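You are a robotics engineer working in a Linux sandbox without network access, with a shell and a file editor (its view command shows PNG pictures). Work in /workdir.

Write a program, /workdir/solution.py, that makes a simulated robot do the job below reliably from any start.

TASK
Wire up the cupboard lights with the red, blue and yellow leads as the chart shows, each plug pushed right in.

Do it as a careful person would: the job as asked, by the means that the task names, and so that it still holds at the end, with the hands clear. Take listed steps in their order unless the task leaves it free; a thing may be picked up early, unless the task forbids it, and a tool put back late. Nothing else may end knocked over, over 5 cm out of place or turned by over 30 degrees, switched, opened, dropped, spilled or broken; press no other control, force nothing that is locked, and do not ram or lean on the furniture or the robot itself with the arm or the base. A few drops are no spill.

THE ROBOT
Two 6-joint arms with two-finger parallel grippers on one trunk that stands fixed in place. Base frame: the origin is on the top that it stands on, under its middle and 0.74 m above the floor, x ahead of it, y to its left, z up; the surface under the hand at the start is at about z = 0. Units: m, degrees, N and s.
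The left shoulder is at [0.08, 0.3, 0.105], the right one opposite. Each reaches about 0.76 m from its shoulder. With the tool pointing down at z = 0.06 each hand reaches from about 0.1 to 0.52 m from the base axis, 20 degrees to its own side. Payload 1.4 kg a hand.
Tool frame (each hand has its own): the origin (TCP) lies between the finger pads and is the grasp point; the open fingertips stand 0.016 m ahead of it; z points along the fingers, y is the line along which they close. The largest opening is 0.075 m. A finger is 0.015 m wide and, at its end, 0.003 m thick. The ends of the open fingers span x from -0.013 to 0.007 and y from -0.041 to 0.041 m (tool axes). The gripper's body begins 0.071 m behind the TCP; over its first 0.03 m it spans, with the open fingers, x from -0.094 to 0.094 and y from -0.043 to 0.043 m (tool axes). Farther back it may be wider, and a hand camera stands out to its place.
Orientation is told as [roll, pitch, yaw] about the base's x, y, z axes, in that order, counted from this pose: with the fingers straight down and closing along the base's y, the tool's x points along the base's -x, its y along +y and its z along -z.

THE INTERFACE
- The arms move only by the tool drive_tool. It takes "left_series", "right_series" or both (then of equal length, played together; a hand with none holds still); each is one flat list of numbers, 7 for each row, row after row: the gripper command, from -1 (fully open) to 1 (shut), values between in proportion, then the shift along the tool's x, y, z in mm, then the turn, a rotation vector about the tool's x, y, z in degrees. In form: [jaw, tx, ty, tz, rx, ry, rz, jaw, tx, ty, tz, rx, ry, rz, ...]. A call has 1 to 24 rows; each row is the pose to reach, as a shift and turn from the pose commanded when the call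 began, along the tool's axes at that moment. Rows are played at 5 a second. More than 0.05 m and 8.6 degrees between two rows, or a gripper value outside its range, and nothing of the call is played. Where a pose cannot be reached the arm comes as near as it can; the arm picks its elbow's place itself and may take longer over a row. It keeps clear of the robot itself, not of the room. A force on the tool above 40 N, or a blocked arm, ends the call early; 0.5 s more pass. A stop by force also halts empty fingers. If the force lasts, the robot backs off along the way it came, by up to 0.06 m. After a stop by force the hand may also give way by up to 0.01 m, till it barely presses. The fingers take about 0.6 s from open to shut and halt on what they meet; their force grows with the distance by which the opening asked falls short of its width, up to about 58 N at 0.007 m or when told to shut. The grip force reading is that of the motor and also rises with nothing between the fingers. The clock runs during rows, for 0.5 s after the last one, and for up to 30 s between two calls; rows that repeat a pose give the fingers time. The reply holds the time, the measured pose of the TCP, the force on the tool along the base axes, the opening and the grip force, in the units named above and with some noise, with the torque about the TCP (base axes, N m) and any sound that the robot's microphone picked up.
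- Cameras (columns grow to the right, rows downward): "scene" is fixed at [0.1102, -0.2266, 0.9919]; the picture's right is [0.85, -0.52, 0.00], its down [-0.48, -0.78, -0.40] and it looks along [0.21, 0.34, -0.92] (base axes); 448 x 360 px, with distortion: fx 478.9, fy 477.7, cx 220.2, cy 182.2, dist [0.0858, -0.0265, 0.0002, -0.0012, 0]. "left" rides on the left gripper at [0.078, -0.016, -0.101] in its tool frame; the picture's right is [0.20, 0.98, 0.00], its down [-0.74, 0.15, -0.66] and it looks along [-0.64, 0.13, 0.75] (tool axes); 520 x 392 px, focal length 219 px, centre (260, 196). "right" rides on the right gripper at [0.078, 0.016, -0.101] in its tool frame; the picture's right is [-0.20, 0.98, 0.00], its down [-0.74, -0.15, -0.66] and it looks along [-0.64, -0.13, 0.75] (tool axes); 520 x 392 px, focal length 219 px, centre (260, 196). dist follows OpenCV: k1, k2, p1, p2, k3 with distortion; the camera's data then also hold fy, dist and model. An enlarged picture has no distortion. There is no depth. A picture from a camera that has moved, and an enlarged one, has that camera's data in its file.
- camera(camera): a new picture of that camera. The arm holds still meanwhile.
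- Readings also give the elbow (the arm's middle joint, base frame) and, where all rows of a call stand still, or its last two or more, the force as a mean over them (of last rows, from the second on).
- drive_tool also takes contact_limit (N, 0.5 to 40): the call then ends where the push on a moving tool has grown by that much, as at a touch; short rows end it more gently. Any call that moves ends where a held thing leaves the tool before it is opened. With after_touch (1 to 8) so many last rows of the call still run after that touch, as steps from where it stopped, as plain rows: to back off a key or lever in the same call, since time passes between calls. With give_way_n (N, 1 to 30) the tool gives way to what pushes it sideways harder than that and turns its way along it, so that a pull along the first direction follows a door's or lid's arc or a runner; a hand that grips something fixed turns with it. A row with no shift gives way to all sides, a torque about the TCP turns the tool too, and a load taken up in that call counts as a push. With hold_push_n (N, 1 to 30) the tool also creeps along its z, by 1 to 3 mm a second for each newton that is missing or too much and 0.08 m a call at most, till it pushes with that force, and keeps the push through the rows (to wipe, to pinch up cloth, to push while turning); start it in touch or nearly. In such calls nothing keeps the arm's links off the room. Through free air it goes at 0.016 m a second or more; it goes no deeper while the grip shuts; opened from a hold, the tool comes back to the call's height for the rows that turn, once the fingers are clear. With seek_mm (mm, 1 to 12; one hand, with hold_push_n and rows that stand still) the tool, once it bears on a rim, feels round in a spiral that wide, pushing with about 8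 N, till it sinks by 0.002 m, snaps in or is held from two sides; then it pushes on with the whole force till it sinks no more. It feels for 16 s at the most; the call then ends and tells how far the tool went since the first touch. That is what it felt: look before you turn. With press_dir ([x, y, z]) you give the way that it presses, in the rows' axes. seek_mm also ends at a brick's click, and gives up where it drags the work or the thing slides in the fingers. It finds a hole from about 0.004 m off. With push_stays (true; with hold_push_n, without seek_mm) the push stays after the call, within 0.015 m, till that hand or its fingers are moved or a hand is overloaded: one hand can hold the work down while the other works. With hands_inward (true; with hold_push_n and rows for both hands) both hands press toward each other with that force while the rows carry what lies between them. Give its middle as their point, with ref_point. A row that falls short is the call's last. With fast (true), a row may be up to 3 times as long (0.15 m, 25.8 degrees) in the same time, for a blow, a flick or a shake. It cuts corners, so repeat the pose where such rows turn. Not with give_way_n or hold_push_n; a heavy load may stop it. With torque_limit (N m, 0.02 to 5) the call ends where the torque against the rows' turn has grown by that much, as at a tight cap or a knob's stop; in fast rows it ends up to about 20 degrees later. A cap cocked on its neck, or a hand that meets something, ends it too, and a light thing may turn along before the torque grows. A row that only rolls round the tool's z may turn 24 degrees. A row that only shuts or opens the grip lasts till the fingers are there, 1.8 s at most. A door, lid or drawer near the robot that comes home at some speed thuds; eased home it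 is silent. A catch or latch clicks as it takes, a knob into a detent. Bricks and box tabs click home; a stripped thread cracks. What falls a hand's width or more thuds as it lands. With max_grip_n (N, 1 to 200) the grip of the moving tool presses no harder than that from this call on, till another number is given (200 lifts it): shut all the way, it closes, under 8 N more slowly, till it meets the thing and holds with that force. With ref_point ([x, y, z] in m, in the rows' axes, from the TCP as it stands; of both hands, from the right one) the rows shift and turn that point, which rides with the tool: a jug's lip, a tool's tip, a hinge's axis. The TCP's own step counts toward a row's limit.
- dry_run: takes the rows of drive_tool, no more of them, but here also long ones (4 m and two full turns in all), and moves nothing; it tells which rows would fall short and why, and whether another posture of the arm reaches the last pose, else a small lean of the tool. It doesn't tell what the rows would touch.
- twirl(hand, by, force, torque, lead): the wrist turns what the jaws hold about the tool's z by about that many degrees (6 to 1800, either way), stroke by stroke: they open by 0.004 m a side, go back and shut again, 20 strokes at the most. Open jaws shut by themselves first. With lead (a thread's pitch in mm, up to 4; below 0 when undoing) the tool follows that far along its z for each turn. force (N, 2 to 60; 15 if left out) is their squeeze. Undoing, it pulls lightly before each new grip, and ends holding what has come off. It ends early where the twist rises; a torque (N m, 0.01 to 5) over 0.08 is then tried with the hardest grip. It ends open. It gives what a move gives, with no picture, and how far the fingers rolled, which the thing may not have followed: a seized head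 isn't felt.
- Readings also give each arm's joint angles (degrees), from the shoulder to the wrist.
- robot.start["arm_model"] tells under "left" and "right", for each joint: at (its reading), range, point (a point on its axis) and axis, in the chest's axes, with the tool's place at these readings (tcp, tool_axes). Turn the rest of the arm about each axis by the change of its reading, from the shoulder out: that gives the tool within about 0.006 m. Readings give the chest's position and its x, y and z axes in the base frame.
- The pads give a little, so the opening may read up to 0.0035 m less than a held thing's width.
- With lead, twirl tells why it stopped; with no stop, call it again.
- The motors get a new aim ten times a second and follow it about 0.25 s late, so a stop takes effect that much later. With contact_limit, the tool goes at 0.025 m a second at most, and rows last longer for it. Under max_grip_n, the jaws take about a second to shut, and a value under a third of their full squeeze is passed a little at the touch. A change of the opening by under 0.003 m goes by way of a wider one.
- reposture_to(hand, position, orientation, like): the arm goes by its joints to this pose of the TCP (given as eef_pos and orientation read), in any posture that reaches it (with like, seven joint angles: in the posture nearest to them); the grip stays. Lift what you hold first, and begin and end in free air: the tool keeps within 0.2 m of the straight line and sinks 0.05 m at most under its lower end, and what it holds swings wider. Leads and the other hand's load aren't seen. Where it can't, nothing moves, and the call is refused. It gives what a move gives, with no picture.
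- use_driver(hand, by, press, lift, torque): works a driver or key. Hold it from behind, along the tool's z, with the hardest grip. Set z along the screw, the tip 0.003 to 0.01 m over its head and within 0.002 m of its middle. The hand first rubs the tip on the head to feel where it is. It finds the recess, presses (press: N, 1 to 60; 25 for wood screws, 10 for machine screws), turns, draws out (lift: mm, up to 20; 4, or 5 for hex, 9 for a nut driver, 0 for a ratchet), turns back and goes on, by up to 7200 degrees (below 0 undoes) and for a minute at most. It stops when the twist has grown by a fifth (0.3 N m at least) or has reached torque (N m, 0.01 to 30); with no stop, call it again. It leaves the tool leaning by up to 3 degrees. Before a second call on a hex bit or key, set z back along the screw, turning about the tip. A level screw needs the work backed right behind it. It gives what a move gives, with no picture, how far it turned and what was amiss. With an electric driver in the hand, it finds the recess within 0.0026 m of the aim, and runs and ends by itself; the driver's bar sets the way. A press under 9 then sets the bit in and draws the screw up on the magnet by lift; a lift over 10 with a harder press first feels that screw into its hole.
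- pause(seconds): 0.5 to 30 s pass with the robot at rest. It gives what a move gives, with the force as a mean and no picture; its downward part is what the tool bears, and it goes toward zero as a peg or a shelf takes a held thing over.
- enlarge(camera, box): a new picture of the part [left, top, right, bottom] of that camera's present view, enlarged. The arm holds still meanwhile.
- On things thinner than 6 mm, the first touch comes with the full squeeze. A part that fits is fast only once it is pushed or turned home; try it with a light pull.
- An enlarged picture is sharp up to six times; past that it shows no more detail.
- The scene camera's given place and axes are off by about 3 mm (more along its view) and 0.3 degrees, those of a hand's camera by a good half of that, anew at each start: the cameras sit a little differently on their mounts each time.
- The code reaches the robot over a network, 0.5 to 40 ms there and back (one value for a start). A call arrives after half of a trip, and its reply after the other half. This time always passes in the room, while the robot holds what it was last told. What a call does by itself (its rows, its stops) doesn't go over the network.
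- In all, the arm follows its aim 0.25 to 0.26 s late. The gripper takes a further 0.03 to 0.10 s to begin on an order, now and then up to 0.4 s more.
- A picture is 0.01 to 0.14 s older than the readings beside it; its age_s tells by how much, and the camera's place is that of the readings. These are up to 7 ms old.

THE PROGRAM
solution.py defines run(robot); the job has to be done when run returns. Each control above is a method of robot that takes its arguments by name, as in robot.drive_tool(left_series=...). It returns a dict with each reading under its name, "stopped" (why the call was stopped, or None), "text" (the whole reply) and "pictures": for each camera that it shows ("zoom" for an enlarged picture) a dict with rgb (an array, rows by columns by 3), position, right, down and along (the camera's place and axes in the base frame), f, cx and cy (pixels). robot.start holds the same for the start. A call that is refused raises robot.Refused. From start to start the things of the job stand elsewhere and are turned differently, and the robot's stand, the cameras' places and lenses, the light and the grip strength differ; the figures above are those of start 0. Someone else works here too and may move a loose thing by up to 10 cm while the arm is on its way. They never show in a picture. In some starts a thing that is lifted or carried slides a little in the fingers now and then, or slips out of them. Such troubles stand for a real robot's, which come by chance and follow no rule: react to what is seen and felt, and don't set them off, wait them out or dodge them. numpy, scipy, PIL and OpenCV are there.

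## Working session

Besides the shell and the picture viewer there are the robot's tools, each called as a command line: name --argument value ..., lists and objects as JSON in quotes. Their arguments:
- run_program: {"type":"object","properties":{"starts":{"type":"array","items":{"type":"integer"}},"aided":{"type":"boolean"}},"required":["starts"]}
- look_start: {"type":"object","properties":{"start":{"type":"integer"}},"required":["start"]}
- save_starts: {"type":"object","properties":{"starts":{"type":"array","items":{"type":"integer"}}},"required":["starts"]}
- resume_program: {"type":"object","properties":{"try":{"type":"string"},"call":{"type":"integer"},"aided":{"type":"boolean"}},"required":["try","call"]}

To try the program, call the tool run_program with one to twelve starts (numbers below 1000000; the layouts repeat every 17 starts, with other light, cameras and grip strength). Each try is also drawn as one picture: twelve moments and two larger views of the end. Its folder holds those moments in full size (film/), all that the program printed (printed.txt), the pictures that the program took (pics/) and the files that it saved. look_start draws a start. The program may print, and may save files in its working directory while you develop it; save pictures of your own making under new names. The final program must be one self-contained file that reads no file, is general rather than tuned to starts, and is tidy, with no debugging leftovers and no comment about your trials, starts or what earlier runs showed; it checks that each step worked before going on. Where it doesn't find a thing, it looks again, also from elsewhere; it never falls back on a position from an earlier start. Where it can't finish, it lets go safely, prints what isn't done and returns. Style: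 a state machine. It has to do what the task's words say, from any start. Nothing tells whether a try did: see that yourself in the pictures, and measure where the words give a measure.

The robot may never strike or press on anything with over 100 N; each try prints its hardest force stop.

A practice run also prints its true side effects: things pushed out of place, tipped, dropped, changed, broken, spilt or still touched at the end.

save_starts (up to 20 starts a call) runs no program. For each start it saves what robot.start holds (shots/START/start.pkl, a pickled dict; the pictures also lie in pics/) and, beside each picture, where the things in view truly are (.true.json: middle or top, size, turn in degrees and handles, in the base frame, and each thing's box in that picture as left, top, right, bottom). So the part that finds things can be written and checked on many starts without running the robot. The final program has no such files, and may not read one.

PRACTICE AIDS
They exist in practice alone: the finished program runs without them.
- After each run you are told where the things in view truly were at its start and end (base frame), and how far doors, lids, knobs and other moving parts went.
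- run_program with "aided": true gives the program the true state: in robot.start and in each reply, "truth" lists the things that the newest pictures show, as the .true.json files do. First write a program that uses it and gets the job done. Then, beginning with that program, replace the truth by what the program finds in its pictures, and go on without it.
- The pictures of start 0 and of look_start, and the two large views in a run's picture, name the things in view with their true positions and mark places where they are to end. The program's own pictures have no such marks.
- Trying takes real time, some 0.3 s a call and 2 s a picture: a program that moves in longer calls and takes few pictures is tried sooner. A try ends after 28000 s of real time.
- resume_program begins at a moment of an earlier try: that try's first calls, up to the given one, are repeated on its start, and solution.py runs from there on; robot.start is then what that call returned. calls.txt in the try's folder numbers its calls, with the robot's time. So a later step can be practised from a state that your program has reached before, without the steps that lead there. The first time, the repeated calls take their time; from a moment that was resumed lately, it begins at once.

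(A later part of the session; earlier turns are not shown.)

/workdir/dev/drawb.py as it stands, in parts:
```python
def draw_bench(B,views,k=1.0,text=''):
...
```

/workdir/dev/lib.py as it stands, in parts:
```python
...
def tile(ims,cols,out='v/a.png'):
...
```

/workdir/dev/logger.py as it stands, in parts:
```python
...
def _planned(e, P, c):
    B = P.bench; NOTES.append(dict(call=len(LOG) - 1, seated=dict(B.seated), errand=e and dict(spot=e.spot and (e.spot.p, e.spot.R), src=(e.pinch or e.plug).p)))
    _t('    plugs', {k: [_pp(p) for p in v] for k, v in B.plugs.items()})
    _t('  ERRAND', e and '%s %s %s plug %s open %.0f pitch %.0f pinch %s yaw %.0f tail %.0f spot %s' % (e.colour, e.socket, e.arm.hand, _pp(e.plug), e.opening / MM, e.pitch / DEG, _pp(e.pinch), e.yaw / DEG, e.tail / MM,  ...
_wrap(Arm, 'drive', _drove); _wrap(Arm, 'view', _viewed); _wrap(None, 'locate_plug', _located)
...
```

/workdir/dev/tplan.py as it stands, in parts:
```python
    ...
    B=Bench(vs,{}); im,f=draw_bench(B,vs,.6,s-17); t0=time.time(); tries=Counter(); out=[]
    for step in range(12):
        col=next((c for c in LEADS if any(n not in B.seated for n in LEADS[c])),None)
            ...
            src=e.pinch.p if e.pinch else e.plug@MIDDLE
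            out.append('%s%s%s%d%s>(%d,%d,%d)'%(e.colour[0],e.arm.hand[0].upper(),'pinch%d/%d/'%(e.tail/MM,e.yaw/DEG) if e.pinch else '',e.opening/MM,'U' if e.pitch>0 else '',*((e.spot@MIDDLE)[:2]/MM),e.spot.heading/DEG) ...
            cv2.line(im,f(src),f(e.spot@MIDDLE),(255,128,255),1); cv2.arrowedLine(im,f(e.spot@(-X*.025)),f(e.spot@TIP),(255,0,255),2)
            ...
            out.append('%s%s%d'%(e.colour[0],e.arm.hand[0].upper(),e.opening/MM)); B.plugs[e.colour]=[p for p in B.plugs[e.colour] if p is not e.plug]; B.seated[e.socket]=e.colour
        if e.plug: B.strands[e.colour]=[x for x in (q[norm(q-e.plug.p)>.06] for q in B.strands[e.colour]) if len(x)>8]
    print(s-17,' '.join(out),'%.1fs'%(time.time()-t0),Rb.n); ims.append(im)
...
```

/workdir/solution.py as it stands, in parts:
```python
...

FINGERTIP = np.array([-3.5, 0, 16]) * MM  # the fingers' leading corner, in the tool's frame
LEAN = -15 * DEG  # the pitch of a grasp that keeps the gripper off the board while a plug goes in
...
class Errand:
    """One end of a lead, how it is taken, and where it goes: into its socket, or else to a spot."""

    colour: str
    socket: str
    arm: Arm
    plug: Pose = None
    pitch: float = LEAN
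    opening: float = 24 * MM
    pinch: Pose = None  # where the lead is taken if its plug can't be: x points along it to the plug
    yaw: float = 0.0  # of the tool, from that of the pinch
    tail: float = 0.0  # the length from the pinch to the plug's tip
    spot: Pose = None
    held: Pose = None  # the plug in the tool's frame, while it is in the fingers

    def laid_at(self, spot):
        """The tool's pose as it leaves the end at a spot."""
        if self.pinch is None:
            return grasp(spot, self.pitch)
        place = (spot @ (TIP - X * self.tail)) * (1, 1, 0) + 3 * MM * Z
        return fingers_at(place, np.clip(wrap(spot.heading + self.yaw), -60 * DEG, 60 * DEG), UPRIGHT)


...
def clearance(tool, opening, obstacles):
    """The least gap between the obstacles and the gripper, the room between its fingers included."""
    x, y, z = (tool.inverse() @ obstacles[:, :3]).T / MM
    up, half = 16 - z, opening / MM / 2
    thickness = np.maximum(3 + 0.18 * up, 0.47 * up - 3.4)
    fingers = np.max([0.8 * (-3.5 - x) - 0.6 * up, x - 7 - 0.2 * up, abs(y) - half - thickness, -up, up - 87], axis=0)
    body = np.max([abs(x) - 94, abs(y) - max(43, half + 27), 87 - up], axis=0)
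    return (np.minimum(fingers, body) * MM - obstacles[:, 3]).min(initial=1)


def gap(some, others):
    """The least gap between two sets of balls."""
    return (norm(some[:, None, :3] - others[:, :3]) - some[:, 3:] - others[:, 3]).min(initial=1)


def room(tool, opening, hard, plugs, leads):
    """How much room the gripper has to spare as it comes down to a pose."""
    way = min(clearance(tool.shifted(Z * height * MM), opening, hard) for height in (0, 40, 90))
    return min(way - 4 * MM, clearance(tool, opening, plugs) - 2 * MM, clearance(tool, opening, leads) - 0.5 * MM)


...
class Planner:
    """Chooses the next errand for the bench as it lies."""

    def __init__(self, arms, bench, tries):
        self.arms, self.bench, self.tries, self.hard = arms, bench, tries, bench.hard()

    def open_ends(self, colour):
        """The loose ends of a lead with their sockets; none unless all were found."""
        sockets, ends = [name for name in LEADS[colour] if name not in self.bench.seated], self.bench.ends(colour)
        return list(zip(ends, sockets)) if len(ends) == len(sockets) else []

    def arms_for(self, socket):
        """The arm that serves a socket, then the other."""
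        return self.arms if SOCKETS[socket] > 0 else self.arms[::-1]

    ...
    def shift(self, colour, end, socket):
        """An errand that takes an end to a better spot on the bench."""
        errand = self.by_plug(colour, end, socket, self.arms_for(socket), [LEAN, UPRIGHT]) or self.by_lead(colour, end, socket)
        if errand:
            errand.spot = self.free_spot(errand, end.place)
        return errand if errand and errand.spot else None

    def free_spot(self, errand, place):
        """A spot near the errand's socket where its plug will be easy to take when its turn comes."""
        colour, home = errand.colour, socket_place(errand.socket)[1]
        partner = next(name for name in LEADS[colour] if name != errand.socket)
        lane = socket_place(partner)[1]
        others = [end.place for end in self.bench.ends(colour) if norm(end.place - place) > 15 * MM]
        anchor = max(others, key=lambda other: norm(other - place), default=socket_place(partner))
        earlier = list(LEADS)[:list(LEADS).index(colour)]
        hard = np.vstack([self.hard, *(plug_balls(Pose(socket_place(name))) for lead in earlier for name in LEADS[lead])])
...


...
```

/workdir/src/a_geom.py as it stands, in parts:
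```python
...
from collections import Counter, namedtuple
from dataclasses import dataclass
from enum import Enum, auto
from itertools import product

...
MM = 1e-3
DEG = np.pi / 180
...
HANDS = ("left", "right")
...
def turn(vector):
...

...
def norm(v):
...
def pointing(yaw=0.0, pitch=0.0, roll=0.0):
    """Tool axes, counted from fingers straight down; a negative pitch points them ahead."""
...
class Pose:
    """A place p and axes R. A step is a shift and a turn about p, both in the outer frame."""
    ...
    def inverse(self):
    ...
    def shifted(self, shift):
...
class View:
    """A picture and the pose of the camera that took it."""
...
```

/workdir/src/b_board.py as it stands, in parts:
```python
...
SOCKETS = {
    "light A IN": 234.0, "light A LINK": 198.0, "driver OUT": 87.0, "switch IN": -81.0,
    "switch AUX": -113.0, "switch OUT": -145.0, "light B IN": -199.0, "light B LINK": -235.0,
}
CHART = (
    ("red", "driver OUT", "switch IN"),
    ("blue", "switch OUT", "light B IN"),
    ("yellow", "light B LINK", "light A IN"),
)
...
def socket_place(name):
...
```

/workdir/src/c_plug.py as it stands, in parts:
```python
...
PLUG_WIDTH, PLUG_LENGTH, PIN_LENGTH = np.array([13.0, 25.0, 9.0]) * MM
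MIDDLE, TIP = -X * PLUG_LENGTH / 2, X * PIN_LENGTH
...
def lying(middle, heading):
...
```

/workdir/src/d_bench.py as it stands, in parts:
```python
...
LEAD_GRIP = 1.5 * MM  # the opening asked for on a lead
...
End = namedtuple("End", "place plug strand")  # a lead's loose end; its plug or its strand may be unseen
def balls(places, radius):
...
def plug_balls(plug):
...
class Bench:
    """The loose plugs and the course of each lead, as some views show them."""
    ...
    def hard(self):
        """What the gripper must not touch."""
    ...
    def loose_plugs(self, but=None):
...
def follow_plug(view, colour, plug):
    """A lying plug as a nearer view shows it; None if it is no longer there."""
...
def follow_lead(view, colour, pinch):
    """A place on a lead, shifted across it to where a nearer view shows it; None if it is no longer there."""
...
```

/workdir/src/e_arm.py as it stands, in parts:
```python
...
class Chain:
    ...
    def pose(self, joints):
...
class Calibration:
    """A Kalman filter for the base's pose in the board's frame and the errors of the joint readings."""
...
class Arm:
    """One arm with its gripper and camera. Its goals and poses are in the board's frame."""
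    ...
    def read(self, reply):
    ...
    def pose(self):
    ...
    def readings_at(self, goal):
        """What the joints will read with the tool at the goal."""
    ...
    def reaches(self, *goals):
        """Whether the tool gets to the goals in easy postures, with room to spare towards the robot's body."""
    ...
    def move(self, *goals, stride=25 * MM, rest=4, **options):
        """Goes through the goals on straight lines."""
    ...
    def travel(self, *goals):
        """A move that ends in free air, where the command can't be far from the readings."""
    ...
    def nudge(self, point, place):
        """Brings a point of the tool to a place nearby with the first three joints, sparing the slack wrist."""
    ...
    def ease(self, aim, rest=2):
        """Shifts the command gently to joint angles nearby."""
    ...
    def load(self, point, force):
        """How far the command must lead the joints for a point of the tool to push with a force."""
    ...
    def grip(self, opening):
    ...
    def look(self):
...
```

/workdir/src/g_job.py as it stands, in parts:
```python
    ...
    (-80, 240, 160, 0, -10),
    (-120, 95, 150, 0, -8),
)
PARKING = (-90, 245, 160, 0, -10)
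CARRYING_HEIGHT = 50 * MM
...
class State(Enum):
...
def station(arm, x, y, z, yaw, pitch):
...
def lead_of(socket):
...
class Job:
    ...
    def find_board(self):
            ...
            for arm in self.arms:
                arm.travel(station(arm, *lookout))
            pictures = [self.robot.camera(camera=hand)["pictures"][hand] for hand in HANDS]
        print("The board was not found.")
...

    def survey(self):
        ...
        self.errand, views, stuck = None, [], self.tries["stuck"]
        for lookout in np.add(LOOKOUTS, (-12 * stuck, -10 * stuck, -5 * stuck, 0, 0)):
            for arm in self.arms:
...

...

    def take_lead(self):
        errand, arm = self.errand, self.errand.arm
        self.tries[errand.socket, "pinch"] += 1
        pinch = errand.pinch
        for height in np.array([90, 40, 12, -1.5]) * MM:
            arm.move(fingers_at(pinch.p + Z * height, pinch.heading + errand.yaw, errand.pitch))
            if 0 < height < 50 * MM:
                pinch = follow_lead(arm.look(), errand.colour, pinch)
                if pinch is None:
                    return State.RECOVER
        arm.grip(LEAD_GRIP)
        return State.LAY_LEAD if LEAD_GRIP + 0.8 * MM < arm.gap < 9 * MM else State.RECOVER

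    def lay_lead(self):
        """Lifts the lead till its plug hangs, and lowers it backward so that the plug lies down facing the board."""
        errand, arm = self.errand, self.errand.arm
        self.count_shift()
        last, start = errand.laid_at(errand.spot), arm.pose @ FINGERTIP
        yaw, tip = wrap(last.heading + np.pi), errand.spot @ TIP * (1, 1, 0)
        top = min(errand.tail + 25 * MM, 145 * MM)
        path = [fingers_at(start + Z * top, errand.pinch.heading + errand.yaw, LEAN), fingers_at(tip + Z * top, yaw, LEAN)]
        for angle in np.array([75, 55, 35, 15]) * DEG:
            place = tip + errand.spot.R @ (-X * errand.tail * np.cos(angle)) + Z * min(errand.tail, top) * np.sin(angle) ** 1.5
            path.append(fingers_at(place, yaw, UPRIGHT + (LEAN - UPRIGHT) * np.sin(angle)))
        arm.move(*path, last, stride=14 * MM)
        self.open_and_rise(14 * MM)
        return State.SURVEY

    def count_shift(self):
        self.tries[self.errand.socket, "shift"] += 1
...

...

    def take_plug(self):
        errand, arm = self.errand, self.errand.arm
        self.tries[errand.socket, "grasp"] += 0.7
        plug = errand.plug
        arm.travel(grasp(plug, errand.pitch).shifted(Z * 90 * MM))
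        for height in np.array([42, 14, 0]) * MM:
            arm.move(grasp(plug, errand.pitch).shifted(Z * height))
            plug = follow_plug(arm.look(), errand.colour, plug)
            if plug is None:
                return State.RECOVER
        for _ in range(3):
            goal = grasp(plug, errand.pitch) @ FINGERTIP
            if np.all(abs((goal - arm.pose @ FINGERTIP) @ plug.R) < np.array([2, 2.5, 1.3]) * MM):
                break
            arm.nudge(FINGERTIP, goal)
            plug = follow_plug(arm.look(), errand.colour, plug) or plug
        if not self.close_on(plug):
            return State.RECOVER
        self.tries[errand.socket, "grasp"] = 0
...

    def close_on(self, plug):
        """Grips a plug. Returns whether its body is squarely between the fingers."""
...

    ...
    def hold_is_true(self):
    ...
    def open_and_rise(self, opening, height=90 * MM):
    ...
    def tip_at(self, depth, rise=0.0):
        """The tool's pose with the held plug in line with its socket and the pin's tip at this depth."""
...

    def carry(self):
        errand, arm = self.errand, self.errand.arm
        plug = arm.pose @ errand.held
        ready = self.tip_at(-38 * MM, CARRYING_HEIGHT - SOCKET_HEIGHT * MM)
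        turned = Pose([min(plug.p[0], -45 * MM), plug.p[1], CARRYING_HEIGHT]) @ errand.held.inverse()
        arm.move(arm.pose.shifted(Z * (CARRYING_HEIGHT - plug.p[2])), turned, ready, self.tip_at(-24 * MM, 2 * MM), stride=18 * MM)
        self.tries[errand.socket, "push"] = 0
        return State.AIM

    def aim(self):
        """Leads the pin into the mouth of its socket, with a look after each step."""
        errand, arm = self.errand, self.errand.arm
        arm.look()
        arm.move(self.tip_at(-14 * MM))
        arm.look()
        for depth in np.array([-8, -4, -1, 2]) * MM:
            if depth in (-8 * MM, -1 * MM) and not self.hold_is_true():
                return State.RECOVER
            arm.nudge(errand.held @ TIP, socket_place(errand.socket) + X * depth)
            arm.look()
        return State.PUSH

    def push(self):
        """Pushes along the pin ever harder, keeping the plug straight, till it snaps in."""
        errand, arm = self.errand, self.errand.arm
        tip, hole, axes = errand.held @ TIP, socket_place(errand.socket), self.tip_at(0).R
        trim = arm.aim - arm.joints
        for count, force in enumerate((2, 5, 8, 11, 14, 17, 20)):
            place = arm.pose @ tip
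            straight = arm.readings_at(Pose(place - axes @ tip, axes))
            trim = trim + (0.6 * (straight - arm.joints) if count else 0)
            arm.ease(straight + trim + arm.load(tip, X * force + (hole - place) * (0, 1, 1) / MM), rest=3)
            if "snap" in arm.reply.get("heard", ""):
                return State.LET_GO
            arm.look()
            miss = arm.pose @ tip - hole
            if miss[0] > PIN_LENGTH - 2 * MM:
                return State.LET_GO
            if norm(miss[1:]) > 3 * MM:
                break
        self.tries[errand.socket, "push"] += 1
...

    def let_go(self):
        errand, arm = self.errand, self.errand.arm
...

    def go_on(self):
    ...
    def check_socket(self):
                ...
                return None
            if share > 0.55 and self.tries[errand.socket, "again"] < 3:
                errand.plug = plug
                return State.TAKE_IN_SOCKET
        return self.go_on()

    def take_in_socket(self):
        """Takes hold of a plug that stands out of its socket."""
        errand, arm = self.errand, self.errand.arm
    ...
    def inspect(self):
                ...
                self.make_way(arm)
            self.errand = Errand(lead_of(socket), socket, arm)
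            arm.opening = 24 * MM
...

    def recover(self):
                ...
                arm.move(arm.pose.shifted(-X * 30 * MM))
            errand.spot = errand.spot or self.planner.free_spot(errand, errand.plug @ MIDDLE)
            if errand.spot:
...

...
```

View /workdir/v/a.png

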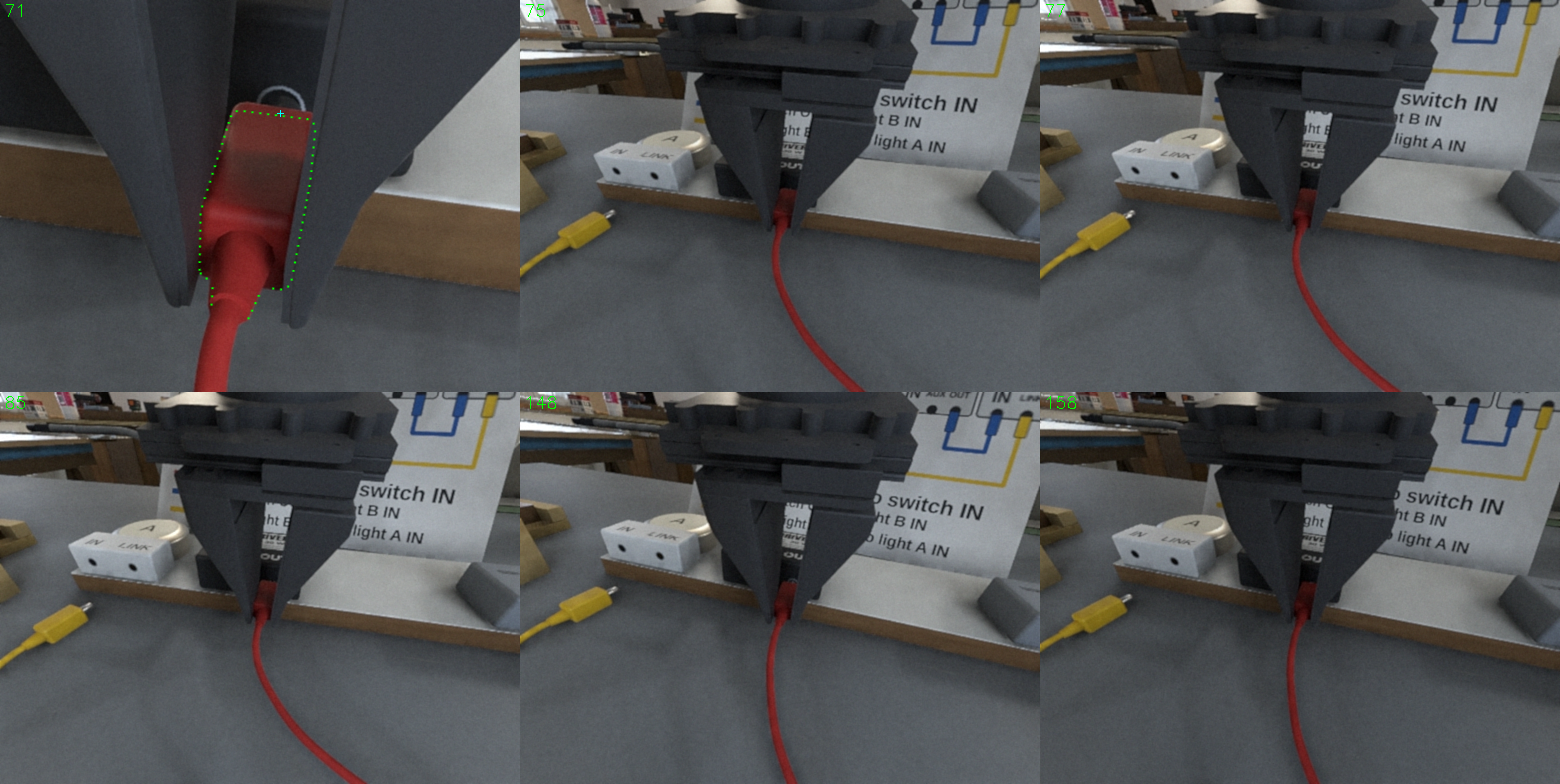

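```bash
cd /workdir && cp -r src /tmp/src_012 && cat > src/f_plan.py <<'E'


# ---------------------------------------------------------------- what to do next

FINGERTIP = np.array([-3.5, 0, 16]) * MM  # the fingers' leading corner, in the tool's frame
LEAN = -15 * DEG  # the pitch of a grasp that keeps the gripper off the board while a plug goes in
UPRIGHT = 8 * DEG  # that of a grasp close to the robot's body
LEADS = {colour: sorted(sockets, key=SOCKETS.get) for colour, *sockets in CHART}  # sockets from right to left
SWEEP = {"red": (30, 30), "blue": (130, 30)}  # how far to the right and left of its sockets a lead needs room, in mm


@dataclass
class Errand:
    """One end of a lead, how it is taken, and where it goes: into its socket, or else to a spot."""

    colour: str
    socket: str
    arm: Arm
    plug: Pose = None
    pitch: float = LEAN
    opening: float = 24 * MM
    pinch: Pose = None  # where the lead is taken if its plug can't be
    spot: Pose = None
    held: Pose = None  # the plug in the tool's frame, while it is in the fingers

    def laid_at(self, spot):
        """The tool's pose as it leaves the end at a spot."""
        if self.pinch is None:
            return grasp(spot, self.pitch)
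        pinch = spot @ self.plug.inverse() @ self.pinch
        return fingers_at(pinch.p + 3 * MM * Z, pinch.heading)


def fingers_at(place, yaw, pitch=0.0):
    R = pointing(yaw, pitch)
    return Pose(place - R @ FINGERTIP, R)


def grasp(plug, pitch=LEAN):
    below = 1.5 * MM if pitch < 0 else 4 * MM
    return fingers_at(plug @ (-14.5 * MM * X) - below * Z, plug.heading, pitch)


def clearance(tool, opening, obstacles):
    """The least gap between the obstacles and the gripper, the room between its fingers included."""
    x, y, z = (tool.inverse() @ obstacles[:, :3]).T / MM
    up, half = 16 - z, opening / MM / 2
    thickness = np.maximum(3 + 0.18 * up, 0.47 * up - 3.4)
    fingers = np.max([0.8 * (-3.5 - x) - 0.6 * up, x - 7 - 0.2 * up, abs(y) - half - thickness, -up - 2, up - 87], axis=0)
    body = np.max([abs(x) - 94, abs(y) - max(43, half + 27), 87 - up], axis=0)
    return (np.minimum(fingers, body) * MM - obstacles[:, 3]).min(initial=1)


def gap(some, others):
    """The least gap between two sets of balls."""
    return (norm(some[:, None, :3] - others[:, :3]) - some[:, 3:] - others[:, 3]).min(initial=1)


def covered(place, colour, margin=0.0):
    """Whether a plug that lies here is in the way of a lead, or will be under its loop."""
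    right, left = (socket_place(name)[1] for name in LEADS[colour])
    return (right - SWEEP[colour][0] * MM - margin < place[1] < left + SWEEP[colour][1] * MM + margin
            and place[0] > -140 * MM - margin)


class Planner:
    """Chooses the next errand for the bench as it lies."""

    def __init__(self, arms, bench, tries):
        self.arms, self.bench, self.tries, self.hard = arms, bench, tries, bench.hard()
        self.brush = 3 * MM * tries["stuck"]  # how far the fingers may push loose things aside

    def open_ends(self, colour):
        """The loose ends of a lead with their sockets; none unless all were found."""
        sockets, ends = [name for name in LEADS[colour] if name not in self.bench.seated], self.bench.ends(colour)
        return list(zip(ends, sockets)) if len(ends) == len(sockets) else []

    def arms_for(self, socket):
        """The arm that serves a socket, then the other."""
        return self.arms if SOCKETS[socket] > 0 else self.arms[::-1]

    def next_errand(self, colour):
        """Clears the way for a lead, then brings its ends within reach, then plugs them in."""
        ends = self.open_ends(colour)
        for later in list(LEADS)[list(LEADS).index(colour) + 1:] if ends else []:
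            for end, socket in self.open_ends(later):
                if covered(end.place, colour) and self.tries[socket, "shift"] < 5 and (errand := self.shift(later, end, socket)):
                    return errand
        errands = []
        for end, socket in ends:
            if errand := self.by_plug(colour, end, socket, self.arms_for(socket)[:1], [LEAN]):
                errands.append(errand)
            elif self.tries[socket, "shift"] < 10 and (errand := self.shift(colour, end, socket)):
                return errand
        return max(errands, key=self.urgency, default=None)

    def urgency(self, errand):
        """First the socket with no other plug lying before it, then the one beside a plug that is in."""
        home = socket_place(errand.socket)
        lane = balls(home * (0, 1, 0) - np.outer(np.arange(0, 90, 10) * MM, X), 0)
        beside = min((norm(home - socket_place(name)) for name in self.bench.seated), default=0)
        return min(gap(lane, self.bench.loose_plugs(errand.plug)), 20 * MM), -beside

    def room(self, tool, opening, hard, plugs, leads):
        """How much room the gripper has to spare as it comes down to a pose."""
        way = min(clearance(tool.shifted(Z * height * MM), opening, hard) for height in (0, 40, 90))
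        loose = min(clearance(tool, opening, plugs) - 2 * MM, clearance(tool, opening, leads) - 0.5 * MM)
        return min(way - 4 * MM, loose + self.brush)

    def by_plug(self, colour, end, socket, arms, pitches):
        if end.plug is None or self.tries[socket, "grasp"] >= 3:
            return None
        own = end.plug @ np.outer(np.arange(10, -45, -5) * MM, X)
        obstacles = self.hard, self.bench.loose_plugs(end.plug), self.bench.leads(colour, own)
        for arm, pitch in product(arms, pitches):
            tool = grasp(end.plug, pitch)
            opening = next((o for o in np.array([32, 28, 24, 21]) * MM if self.room(tool, o, *obstacles) > 0), None)
            if opening and arm.reaches(tool.shifted(Z * 90 * MM), tool):
                return Errand(colour, socket, arm, end.plug, pitch, opening)
        return None

    def by_lead(self, colour, end, socket):
        """Errands that pinch the lead, beginning with those nearest to its plug."""
        if end.strand is None:
            return
        onward = end.strand[0] - end.strand[6]
        plug = end.plug or lying(end.strand[0] + 1.5 * onward, np.arctan2(onward[1], onward[0]))
        nearest = (39 + 12 * (self.tries[socket, "pinch"] % 3)) * MM
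        for k in range(3, min(70, len(end.strand) - 4)):
            if norm(end.strand[k] - plug.p) < nearest:
                continue
            tangent = end.strand[k - 3] - end.strand[k + 3]
            leads = self.bench.leads(colour, end.strand[max(k - 10, 0):k + 11])
            for swing in np.array([0, -15, 15, 180]) * DEG:
                pinch = Pose(end.strand[k] * (1, 1, 0), turn(Z * (np.arctan2(tangent[1], tangent[0]) + swing)))
                tool = fingers_at(pinch.p, pinch.heading)
                if abs(pinch.heading) < 100 * DEG and self.room(tool, 18 * MM, self.hard, self.bench.loose_plugs(end.plug), leads) > 0:
                    for arm in self.arms_for(socket):
                        if arm.reaches(tool.shifted(Z * 90 * MM), tool):
                            yield Errand(colour, socket, arm, plug, 0.0, 18 * MM, pinch)

    def shift(self, colour, end, socket):
        """An errand that takes an end to a better spot on the bench."""
        direct = self.by_plug(colour, end, socket, self.arms_for(socket), [LEAN, UPRIGHT])
        for errand in chain([direct] if direct else [], islice(self.by_lead(colour, end, socket), 0, 4, 3)):
            errand.spot = self.free_spot(errand, end)
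            if errand.spot:
                return errand
        return None

    def free_spot(self, errand, end):
        """A spot near the errand's socket where its plug will be easy to take when its turn comes."""
        colour, home = errand.colour, socket_place(errand.socket)[1]
        partner = next(name for name in LEADS[colour] if name != errand.socket)
        lane, fixed = socket_place(partner)[1], partner in self.bench.seated
        others = [other.place for other in self.bench.ends(colour) if norm(other.place - end.place) > 15 * MM]
        anchor = max(others, key=lambda other: norm(other - end.place), default=socket_place(partner) + MIDDLE)
        earlier = [lead for lead in list(LEADS)[:list(LEADS).index(colour)] if not set(LEADS[lead]) <= set(self.bench.seated)]
        plugs = self.bench.loose_plugs(end.plug)
        leads = self.bench.leads(colour, end.place[None], 70 * MM)
        tail = norm(errand.pinch.p - errand.plug.p) if errand.pinch else 0
        spots = []
        for x, y, heading in product(np.arange(-45, -190, -8) * MM, np.arange(-252, 253, 6) * MM, np.arange(-2, 3) * 0.4):
            apart = (y - anchor[1]) * np.sign(home - lane)
            stretch = np.hypot(x - anchor[0], apart) - abs(home - lane) - 50 * MM
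            cost = np.hypot((x + 60 * MM) / 2, y - home) + 0.3 * np.hypot(x - end.place[0], y - end.place[1]) + 0.04 * abs(heading)
            cost += 5 * max(60 * MM - apart, 0) + (10 if fixed else 0.3) * max(stretch, 0)
            cost += 3 * max(30 * MM - abs(y - lane), 0) * (x > -0.12)
            if any(covered((x, y), lead, 12 * MM) for lead in earlier):
                cost += 0.2 if errand.pinch else 1
            spots.append((cost, (x, y), heading))
        server, best, least = self.arms_for(errand.socket)[0], None, 0.8
        for cost, middle, heading in sorted(spots):
            if cost > least:
                break
            spot = lying(middle, heading)
            spare = min(self.room(grasp(spot), 24 * MM, self.hard, plugs, leads), gap(plug_balls(spot), np.vstack([plugs, leads])))
            cost += 8 * max(4 * MM + 0.12 * tail - spare, 0) + 20 * max(-spare, 0)
            last = errand.laid_at(spot)
            if (cost < least - 4 * MM and clearance(last, errand.opening, self.hard) > 4 * MM
                    and errand.arm.reaches(last) and server.reaches(grasp(spot))):
                best, least = spot, cost
        return best
E
python3 - <<'E'
import re
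p='/workdir/src/a_geom.py'; s=open(p).read()
s=s.replace("from itertools import product","from itertools import chain, islice, product").replace("from dataclasses import dataclass","from contextlib import suppress\nfrom dataclasses import dataclass")
open(p,'w').write(s)
p='/workdir/src/g_job.py'; s=open(p).read()
def rep(a,b):
    global s
    assert s.count(a)==1,(s.count(a),a); s=s.replace(a,b)
def between(a,b,new):
    global s
    i=s.index(a); j=s.index(b,i); s=s[:i]+new+s[j:]
rep("    (-120, 95, 150, 0, -8),\n","")
rep("(-12 * stuck, -10 * stuck, -5 * stuck, 0, 0)","(-10 * stuck, 5 * stuck, -8 * stuck, 0, 0)")
rep("""                arm.travel(station(arm, *lookout))
                view = arm.look()""","""                with suppress(Hindered):
                    arm.travel(station(arm, *lookout))
                view = arm.look()""")
between("    def take_lead(self):","    def count_shift",'''    def take_lead(self):
        errand, arm = self.errand, self.errand.arm
        self.tries[errand.socket, "pinch"] += 1
        pinch = errand.pinch
        arm.travel(fingers_at(pinch.p + Z * 90 * MM, pinch.heading))
        for height in (40 * MM, 12 * MM):
            arm.move(fingers_at(pinch.p + Z * height, pinch.heading))
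            pinch = follow_lead(arm.look(), errand.colour, pinch)
            if pinch is None:
                return State.RECOVER
        arm.move(fingers_at(pinch.p - Z * 2 * MM, pinch.heading), stride=3 * MM)
        with suppress(Hindered):  # a lead that settles between the pads is reported as lost
            arm.grip(LEAD_GRIP)
        arm.grip(LEAD_GRIP)
        return State.LAY_LEAD if arm.gap < 9 * MM else State.RECOVER

    def lay_lead(self):
        """Lifts the lead just enough to take the weight off its plug, and draws it to the spot."""
        errand, arm = self.errand, self.errand.arm
        self.count_shift()
        last = errand.laid_at(errand.spot)
        lift = Z * np.clip(0.4 * norm(errand.pinch.p - errand.plug.p), 22 * MM, 50 * MM)
        arm.move(arm.pose.shifted(lift), last.shifted(lift), last, stride=10 * MM)
        self.open_and_rise(14 * MM)
        return State.SURVEY

''')
between("    def take_plug(self):","    def close_on",'''    def take_plug(self):
        errand, arm = self.errand, self.errand.arm
        self.tries[errand.socket, "grasp"] += 1
        plug = errand.plug
        arm.travel(grasp(plug, errand.pitch).shifted(Z * 90 * MM))
        for height in np.array([42, 14, 0, 10, 0]) * MM:
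            arm.move(grasp(plug, errand.pitch).shifted(Z * height), stride=25 * MM if height else 4 * MM)
            plug = follow_plug(arm.look(), errand.colour, plug)
            if plug is None:
                return State.RECOVER
            miss = (grasp(plug, errand.pitch) @ FINGERTIP - arm.pose @ FINGERTIP) @ plug.R
            if np.all(abs(miss) < np.array([3, 3.5, 2.5]) * MM):
                break
        if not self.close_on(plug):
            return State.RECOVER
        return State.LAY_PLUG if errand.spot else State.CARRY

''')
between("    def carry(self):","    def let_go",'''    def carry(self):
        """Brings the plug before its socket, high enough to pass over the leads that are plugged in."""
        errand, arm = self.errand, self.errand.arm
        plug, home = arm.pose @ errand.held, socket_place(errand.socket)
        height = CARRYING_HEIGHT if abs(plug.p[1] - home[1]) > 60 * MM else home[2] + 3 * MM
        drawn_back = Pose([min(plug.p[0], -40 * MM), plug.p[1], height], plug.R) @ errand.held.inverse()
        ready = self.tip_at(-32 * MM, height - home[2])
        arm.move(arm.pose.shifted(Z * (height - plug.p[2])), drawn_back, ready, self.tip_at(-22 * MM, MM), stride=14 * MM)
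        self.tries[errand.socket, "aim"] = 0
        return State.AIM

    def tip_miss(self):
        """Where the held plug's tip is, from the mouth of its socket."""
        return self.errand.arm.pose @ self.errand.held @ TIP - socket_place(self.errand.socket)

    def aim(self):
        """Leads the pin into the mouth of its socket, with a look after each step."""
        errand, arm = self.errand, self.errand.arm
        self.tries[errand.socket, "aim"] += 1
        if self.tries[errand.socket, "aim"] > 4:
            return State.RECOVER
        arm.look()
        arm.move(self.tip_at(-14 * MM))
        arm.look()
        for depth in np.array([-8, -4, -1, 1.5]) * MM:
            if depth in (-8 * MM, -1 * MM) and not self.hold_is_true():
                return State.RECOVER
            arm.nudge(errand.held @ TIP, socket_place(errand.socket) + X * depth)
            arm.look()
        return State.PUSH if norm(self.tip_miss()[1:]) < 1.2 * MM else self.back_off()

    def back_off(self):
        self.errand.arm.ease(self.errand.arm.joints)
        self.errand.arm.move(self.tip_at(-22 * MM), stride=8 * MM)
        return State.AIM

    def push(self):
        """Pushes along the pin ever harder, keeping the plug straight, till it snaps in."""
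        errand, arm = self.errand, self.errand.arm
        tip, axes = errand.held @ TIP, self.tip_at(0).R
        trim, errand.snapped = arm.aim - arm.joints, False
        for count, force in enumerate((2, 5, 8, 11, 14, 19, 24)):
            straight = arm.readings_at(Pose(arm.pose @ tip - axes @ tip, axes))
            trim = trim + (0.6 * (straight - arm.joints) if count else 0)
            centring = -self.tip_miss() * (0, 1, 1) * 0.3 / MM
            with suppress(Hindered):
                arm.ease(straight + trim + arm.load(tip, X * force + centring), rest=3)
            errand.snapped, stopped = "snap" in arm.reply.get("heard", ""), arm.reply["stopped"]
            arm.look()
            if errand.snapped or self.tip_miss()[0] > PIN_LENGTH - 1.5 * MM:
                return State.LET_GO
            if stopped or norm(self.tip_miss()[1:]) > 2.5 * MM:
                break
        return self.back_off()

''')
rep('''            if share > 0.55 and self.tries[errand.socket, "again"] < 3:
                errand.plug = plug
                return State.TAKE_IN_SOCKET
        return self.go_on()''','''            if share > 0.55 and self.tries[errand.socket, "again"] < 3:
                errand.plug = plug
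                return State.TAKE_IN_SOCKET
        if errand.snapped and share > 0.3:
            self.seated[errand.socket] = errand.colour
            return None
        return self.go_on()''')
rep('''        self.tries[errand.socket, "push"] = 0
        return State.PUSH if''','''        self.tries[errand.socket, "aim"] = 0
        return State.PUSH if''')
rep("self.errand = Errand(lead_of(socket), socket, arm)","self.errand = Errand(lead_of(socket), socket, arm, snapped=True)")
rep("self.planner.free_spot(errand, errand.plug @ MIDDLE)","self.planner.free_spot(errand, End(errand.plug @ MIDDLE, errand.plug, None))")
open(p,'w').write(s)
p='/workdir/src/f_plan.py'; s=open(p).read()
rep("while it is in the fingers\n","while it is in the fingers\n    snapped: bool = False\n")
open(p,'w').write(s)
p='/workdir/dev/logger.py'; s=open(p).read()
rep("yaw %.0f tail %.0f spot","tail %.0f spot"); rep("e.yaw / DEG, e.tail / MM,","norm(e.pinch.p - e.plug.p) / MM if e.pinch else 0,")
open(p,'w').write(s)
p='/workdir/dev/tplan.py'; s=open(p).read()
rep("'pinch%d/%d/'%(e.tail/MM,e.yaw/DEG)","'pinch%d/'%(norm(e.pinch.p-e.plug.p)/MM)")
rep("        if e.plug: B.strands","""        if e.pinch: B.plugs[e.colour]=[p for p in B.plugs[e.colour] if p is e.spot or norm(p.p-e.plug.p)>.03]
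        if e.plug: B.strands""")
rep("range(12)","range(16)")
open(p,'w').write(s)
E
time python3 dev/tplan.py
```

```text
0 bR32>(-157,-48,0) rR28 rL32 yR32>(-157,-234,0) bR32 bR32 yR32 yL32 0.3s 25
1 bR32>(-45,-126,0) rR28 rL32 bR32 bR32 yL32 NONE yellow 0.2s 24
2 bR32>(-61,-144,0) rR32 rL32 yRpinch84/18>(-189,-252,-22) bR32 bR32 yR32 yL32 0.5s 31
3 bR32>(-61,-198,0) bR32>(-45,-132,0) rR32 rL32 yR32>(-157,-234,0) bR32 bR32 yRpinch41/18>(-61,-234,0) yR32 yL21 0.4s 27
4 bR32>(-52,-126,0) rR32 rL32 yR32>(-157,-222,0) bRpinch52/18>(-61,-198,0) bR32 bR32 yR32 NONE yellow 0.3s 16
5 bR32>(-61,-198,0) bL32>(-157,-60,0) rR21 rL32 yR32>(-157,-234,0) bR32 bR32 yR32 yL32 1.7s 20
6 bR32>(-61,-144,0) rR32 rL32 yRpinch120/18>(-157,-210,22) bR32 bR32 yR32 yL32 0.7s 25
7 bR32>(-93,-126,-22) rRpinch59/18>(-61,-84,0) rR32 rL32 yR32>(-157,-240,0) bR32 bR32 yLpinch40/18>(-61,234,0) yR32 yL32 0.5s 40
8 bR32>(-45,-138,0) rR32U>(-61,-78,0) rR32 rL32 yR32>(-157,-222,0) bR32 bR32 yLpinch60/18>(-61,234,0) yR32 yL28 0.4s 26
9 bR32>(-52,-126,0) rRpinch41/18>(-45,-84,0) rR32 rL32 bR32 bR32 yL32 NONE yellow 0.3s 23
10 bR32>(-157,-72,0) rR28 rL32 yRpinch94/18>(-157,-222,22) bR32 bR32 yR32 yL32 0.4s 21
11 bR32>(-61,-144,0) rRpinch50/18>(-52,-78,0) rLpinch66/18>(-61,90,0) rR32 rL32 yRpinch94/18>(-157,-222,22) bR32 bR28 yR32 yL32 0.6s 28
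12 bR32>(-77,-126,0) rR32 rL32 yR32>(-157,-234,0) bR32 bR32 yLpinch87/18>(-61,234,0) yR32 yL32 0.4s 21
13 bR32>(-181,-54,0) rR32 rL32 yR32>(-157,-228,0) bR32 bR32 yLpinch120/18>(-61,234,0) yR32 yL32 0.4s 29
14 bR32>(-52,-132,0) rR32 rL32 yRpinch120/18>(-189,-246,22) bR32 bR32 yR32 yL32 0.5s 33
15 bR32>(-61,-144,0) rR32U>(-61,-78,0) rR32 rL32 yRpinch121/18>(-189,-240,45) bR32 bR32 yR32 yL32 1.0s 28
16 bR32>(-45,-132,0) rR32 rL32 bR32 bR32 yR32 yL32 0.2s 18
real	0m21.401s
user	0m21.122s
sys	0m0.344s
```

View /workdir/v/a.png

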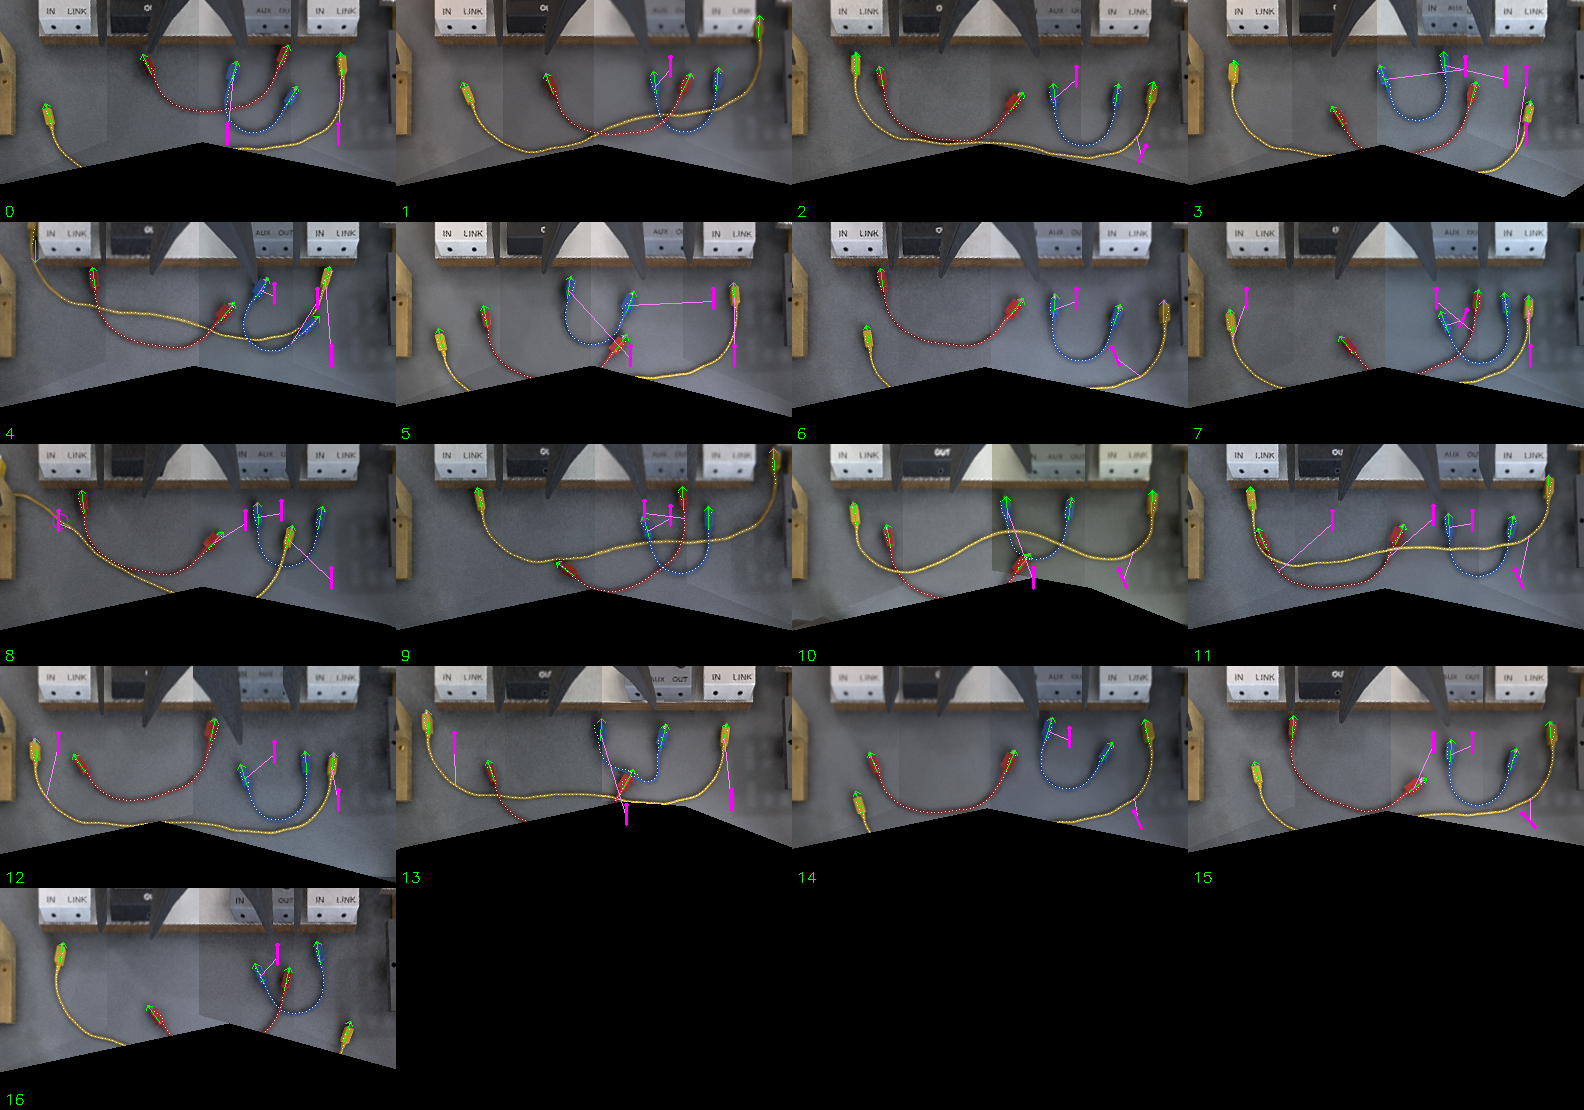

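```bash
cd /workdir && cat > dev/tdbg.py <<'E'
exec(open('/workdir/dev/lib.py').read()); exec(open('/workdir/dev/drawb.py').read())
S=pickle.load(open('/tmp/S.pkl','rb')); ims=[]
for s in (18,21,26):
    d=S[s]; st=pickle.load(open('shots/%d/start.pkl'%(s-17),'rb'))
    class Rb:
        start=st
        @staticmethod
        def dry_run(**k): return dict(text='')
    cal=Calibration(Pose(*d['base'])); arms=[Arm(Rb,h,cal) for h in HANDS]
    vs=[View(d['views'][i][2],Pose(*d['views'][i][3])) for i in (0,3,6,9)]
    B=Bench(vs,{}); P=Planner(arms,B,Counter()); ims.append(draw_bench(B,vs,1,s-17)[0])
    for end,socket in P.open_ends('yellow'):
        print(s-17,socket,end.place/MM,end.plug and end.plug.heading/DEG,None if end.strand is None else (len(end.strand),end.strand[0]/MM))
        for e in islice(P.by_lead('yellow',end,socket),0,4,3):
            sp=P.free_spot(e,end); print('   ',e.pinch.p/MM,e.pinch.heading/DEG,e.arm.hand,sp and (sp.p/MM,sp.heading/DEG))
tile(ims,2)
E
python3 dev/tdbg.py
```

```text
1 light B LINK [  21.18 -274.12    6.4 ] -1.108688776378125 (12, array([   3.11, -274.67,    2.5 ]))
1 light A IN [-89.75 209.88   6.49] 22.499257342651326 (181, array([-77.87, 217.2 ,   2.5 ]))
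    [-114.9   200.25    0.  ] 19.947314674958797 left (array([-48.5, 234. ,   6.5]), np.float64(0.0))
    [-117.7   199.19    0.  ] 21.19225185671313 left (array([-48.5, 234. ,   6.5]), np.float64(0.0))
4 light B LINK [ -26.74 -212.07    6.47] -15.64136050694812 (26, array([ -13.99, -217.15,    2.5 ]))
    [ -54.03 -203.62    0.  ] -16.231429491722203 right (array([-144.5, -222. ,    6.5]), np.float64(0.0))
    [ -56.92 -202.82    0.  ] -17.837561504596007 right (array([-144.5, -222. ,    6.5]), np.float64(0.0))
4 light A IN [ 27.1  270.99   6.46] 179.6700296167435 (10, array([ 35. , 277. ,   2.5]))
9 light B LINK [  38.36 -298.98    6.38] 1.411736897891805 (17, array([  51.98, -297.87,    2.5 ]))
9 light A IN [-25.57 190.66   6.48] 11.367447346772765 (184, array([ -8.46, 197.54,   2.5 ]))
    [-52.85 186.26   0.  ] 11.203385580359722 left (array([-48.5, 234. ,   6.5]), np.float64(0.0))
    [-55.77 185.61   0.  ] 13.862556396353545 left (array([-48.5, 234. ,   6.5]), np.float64(0.0))
```

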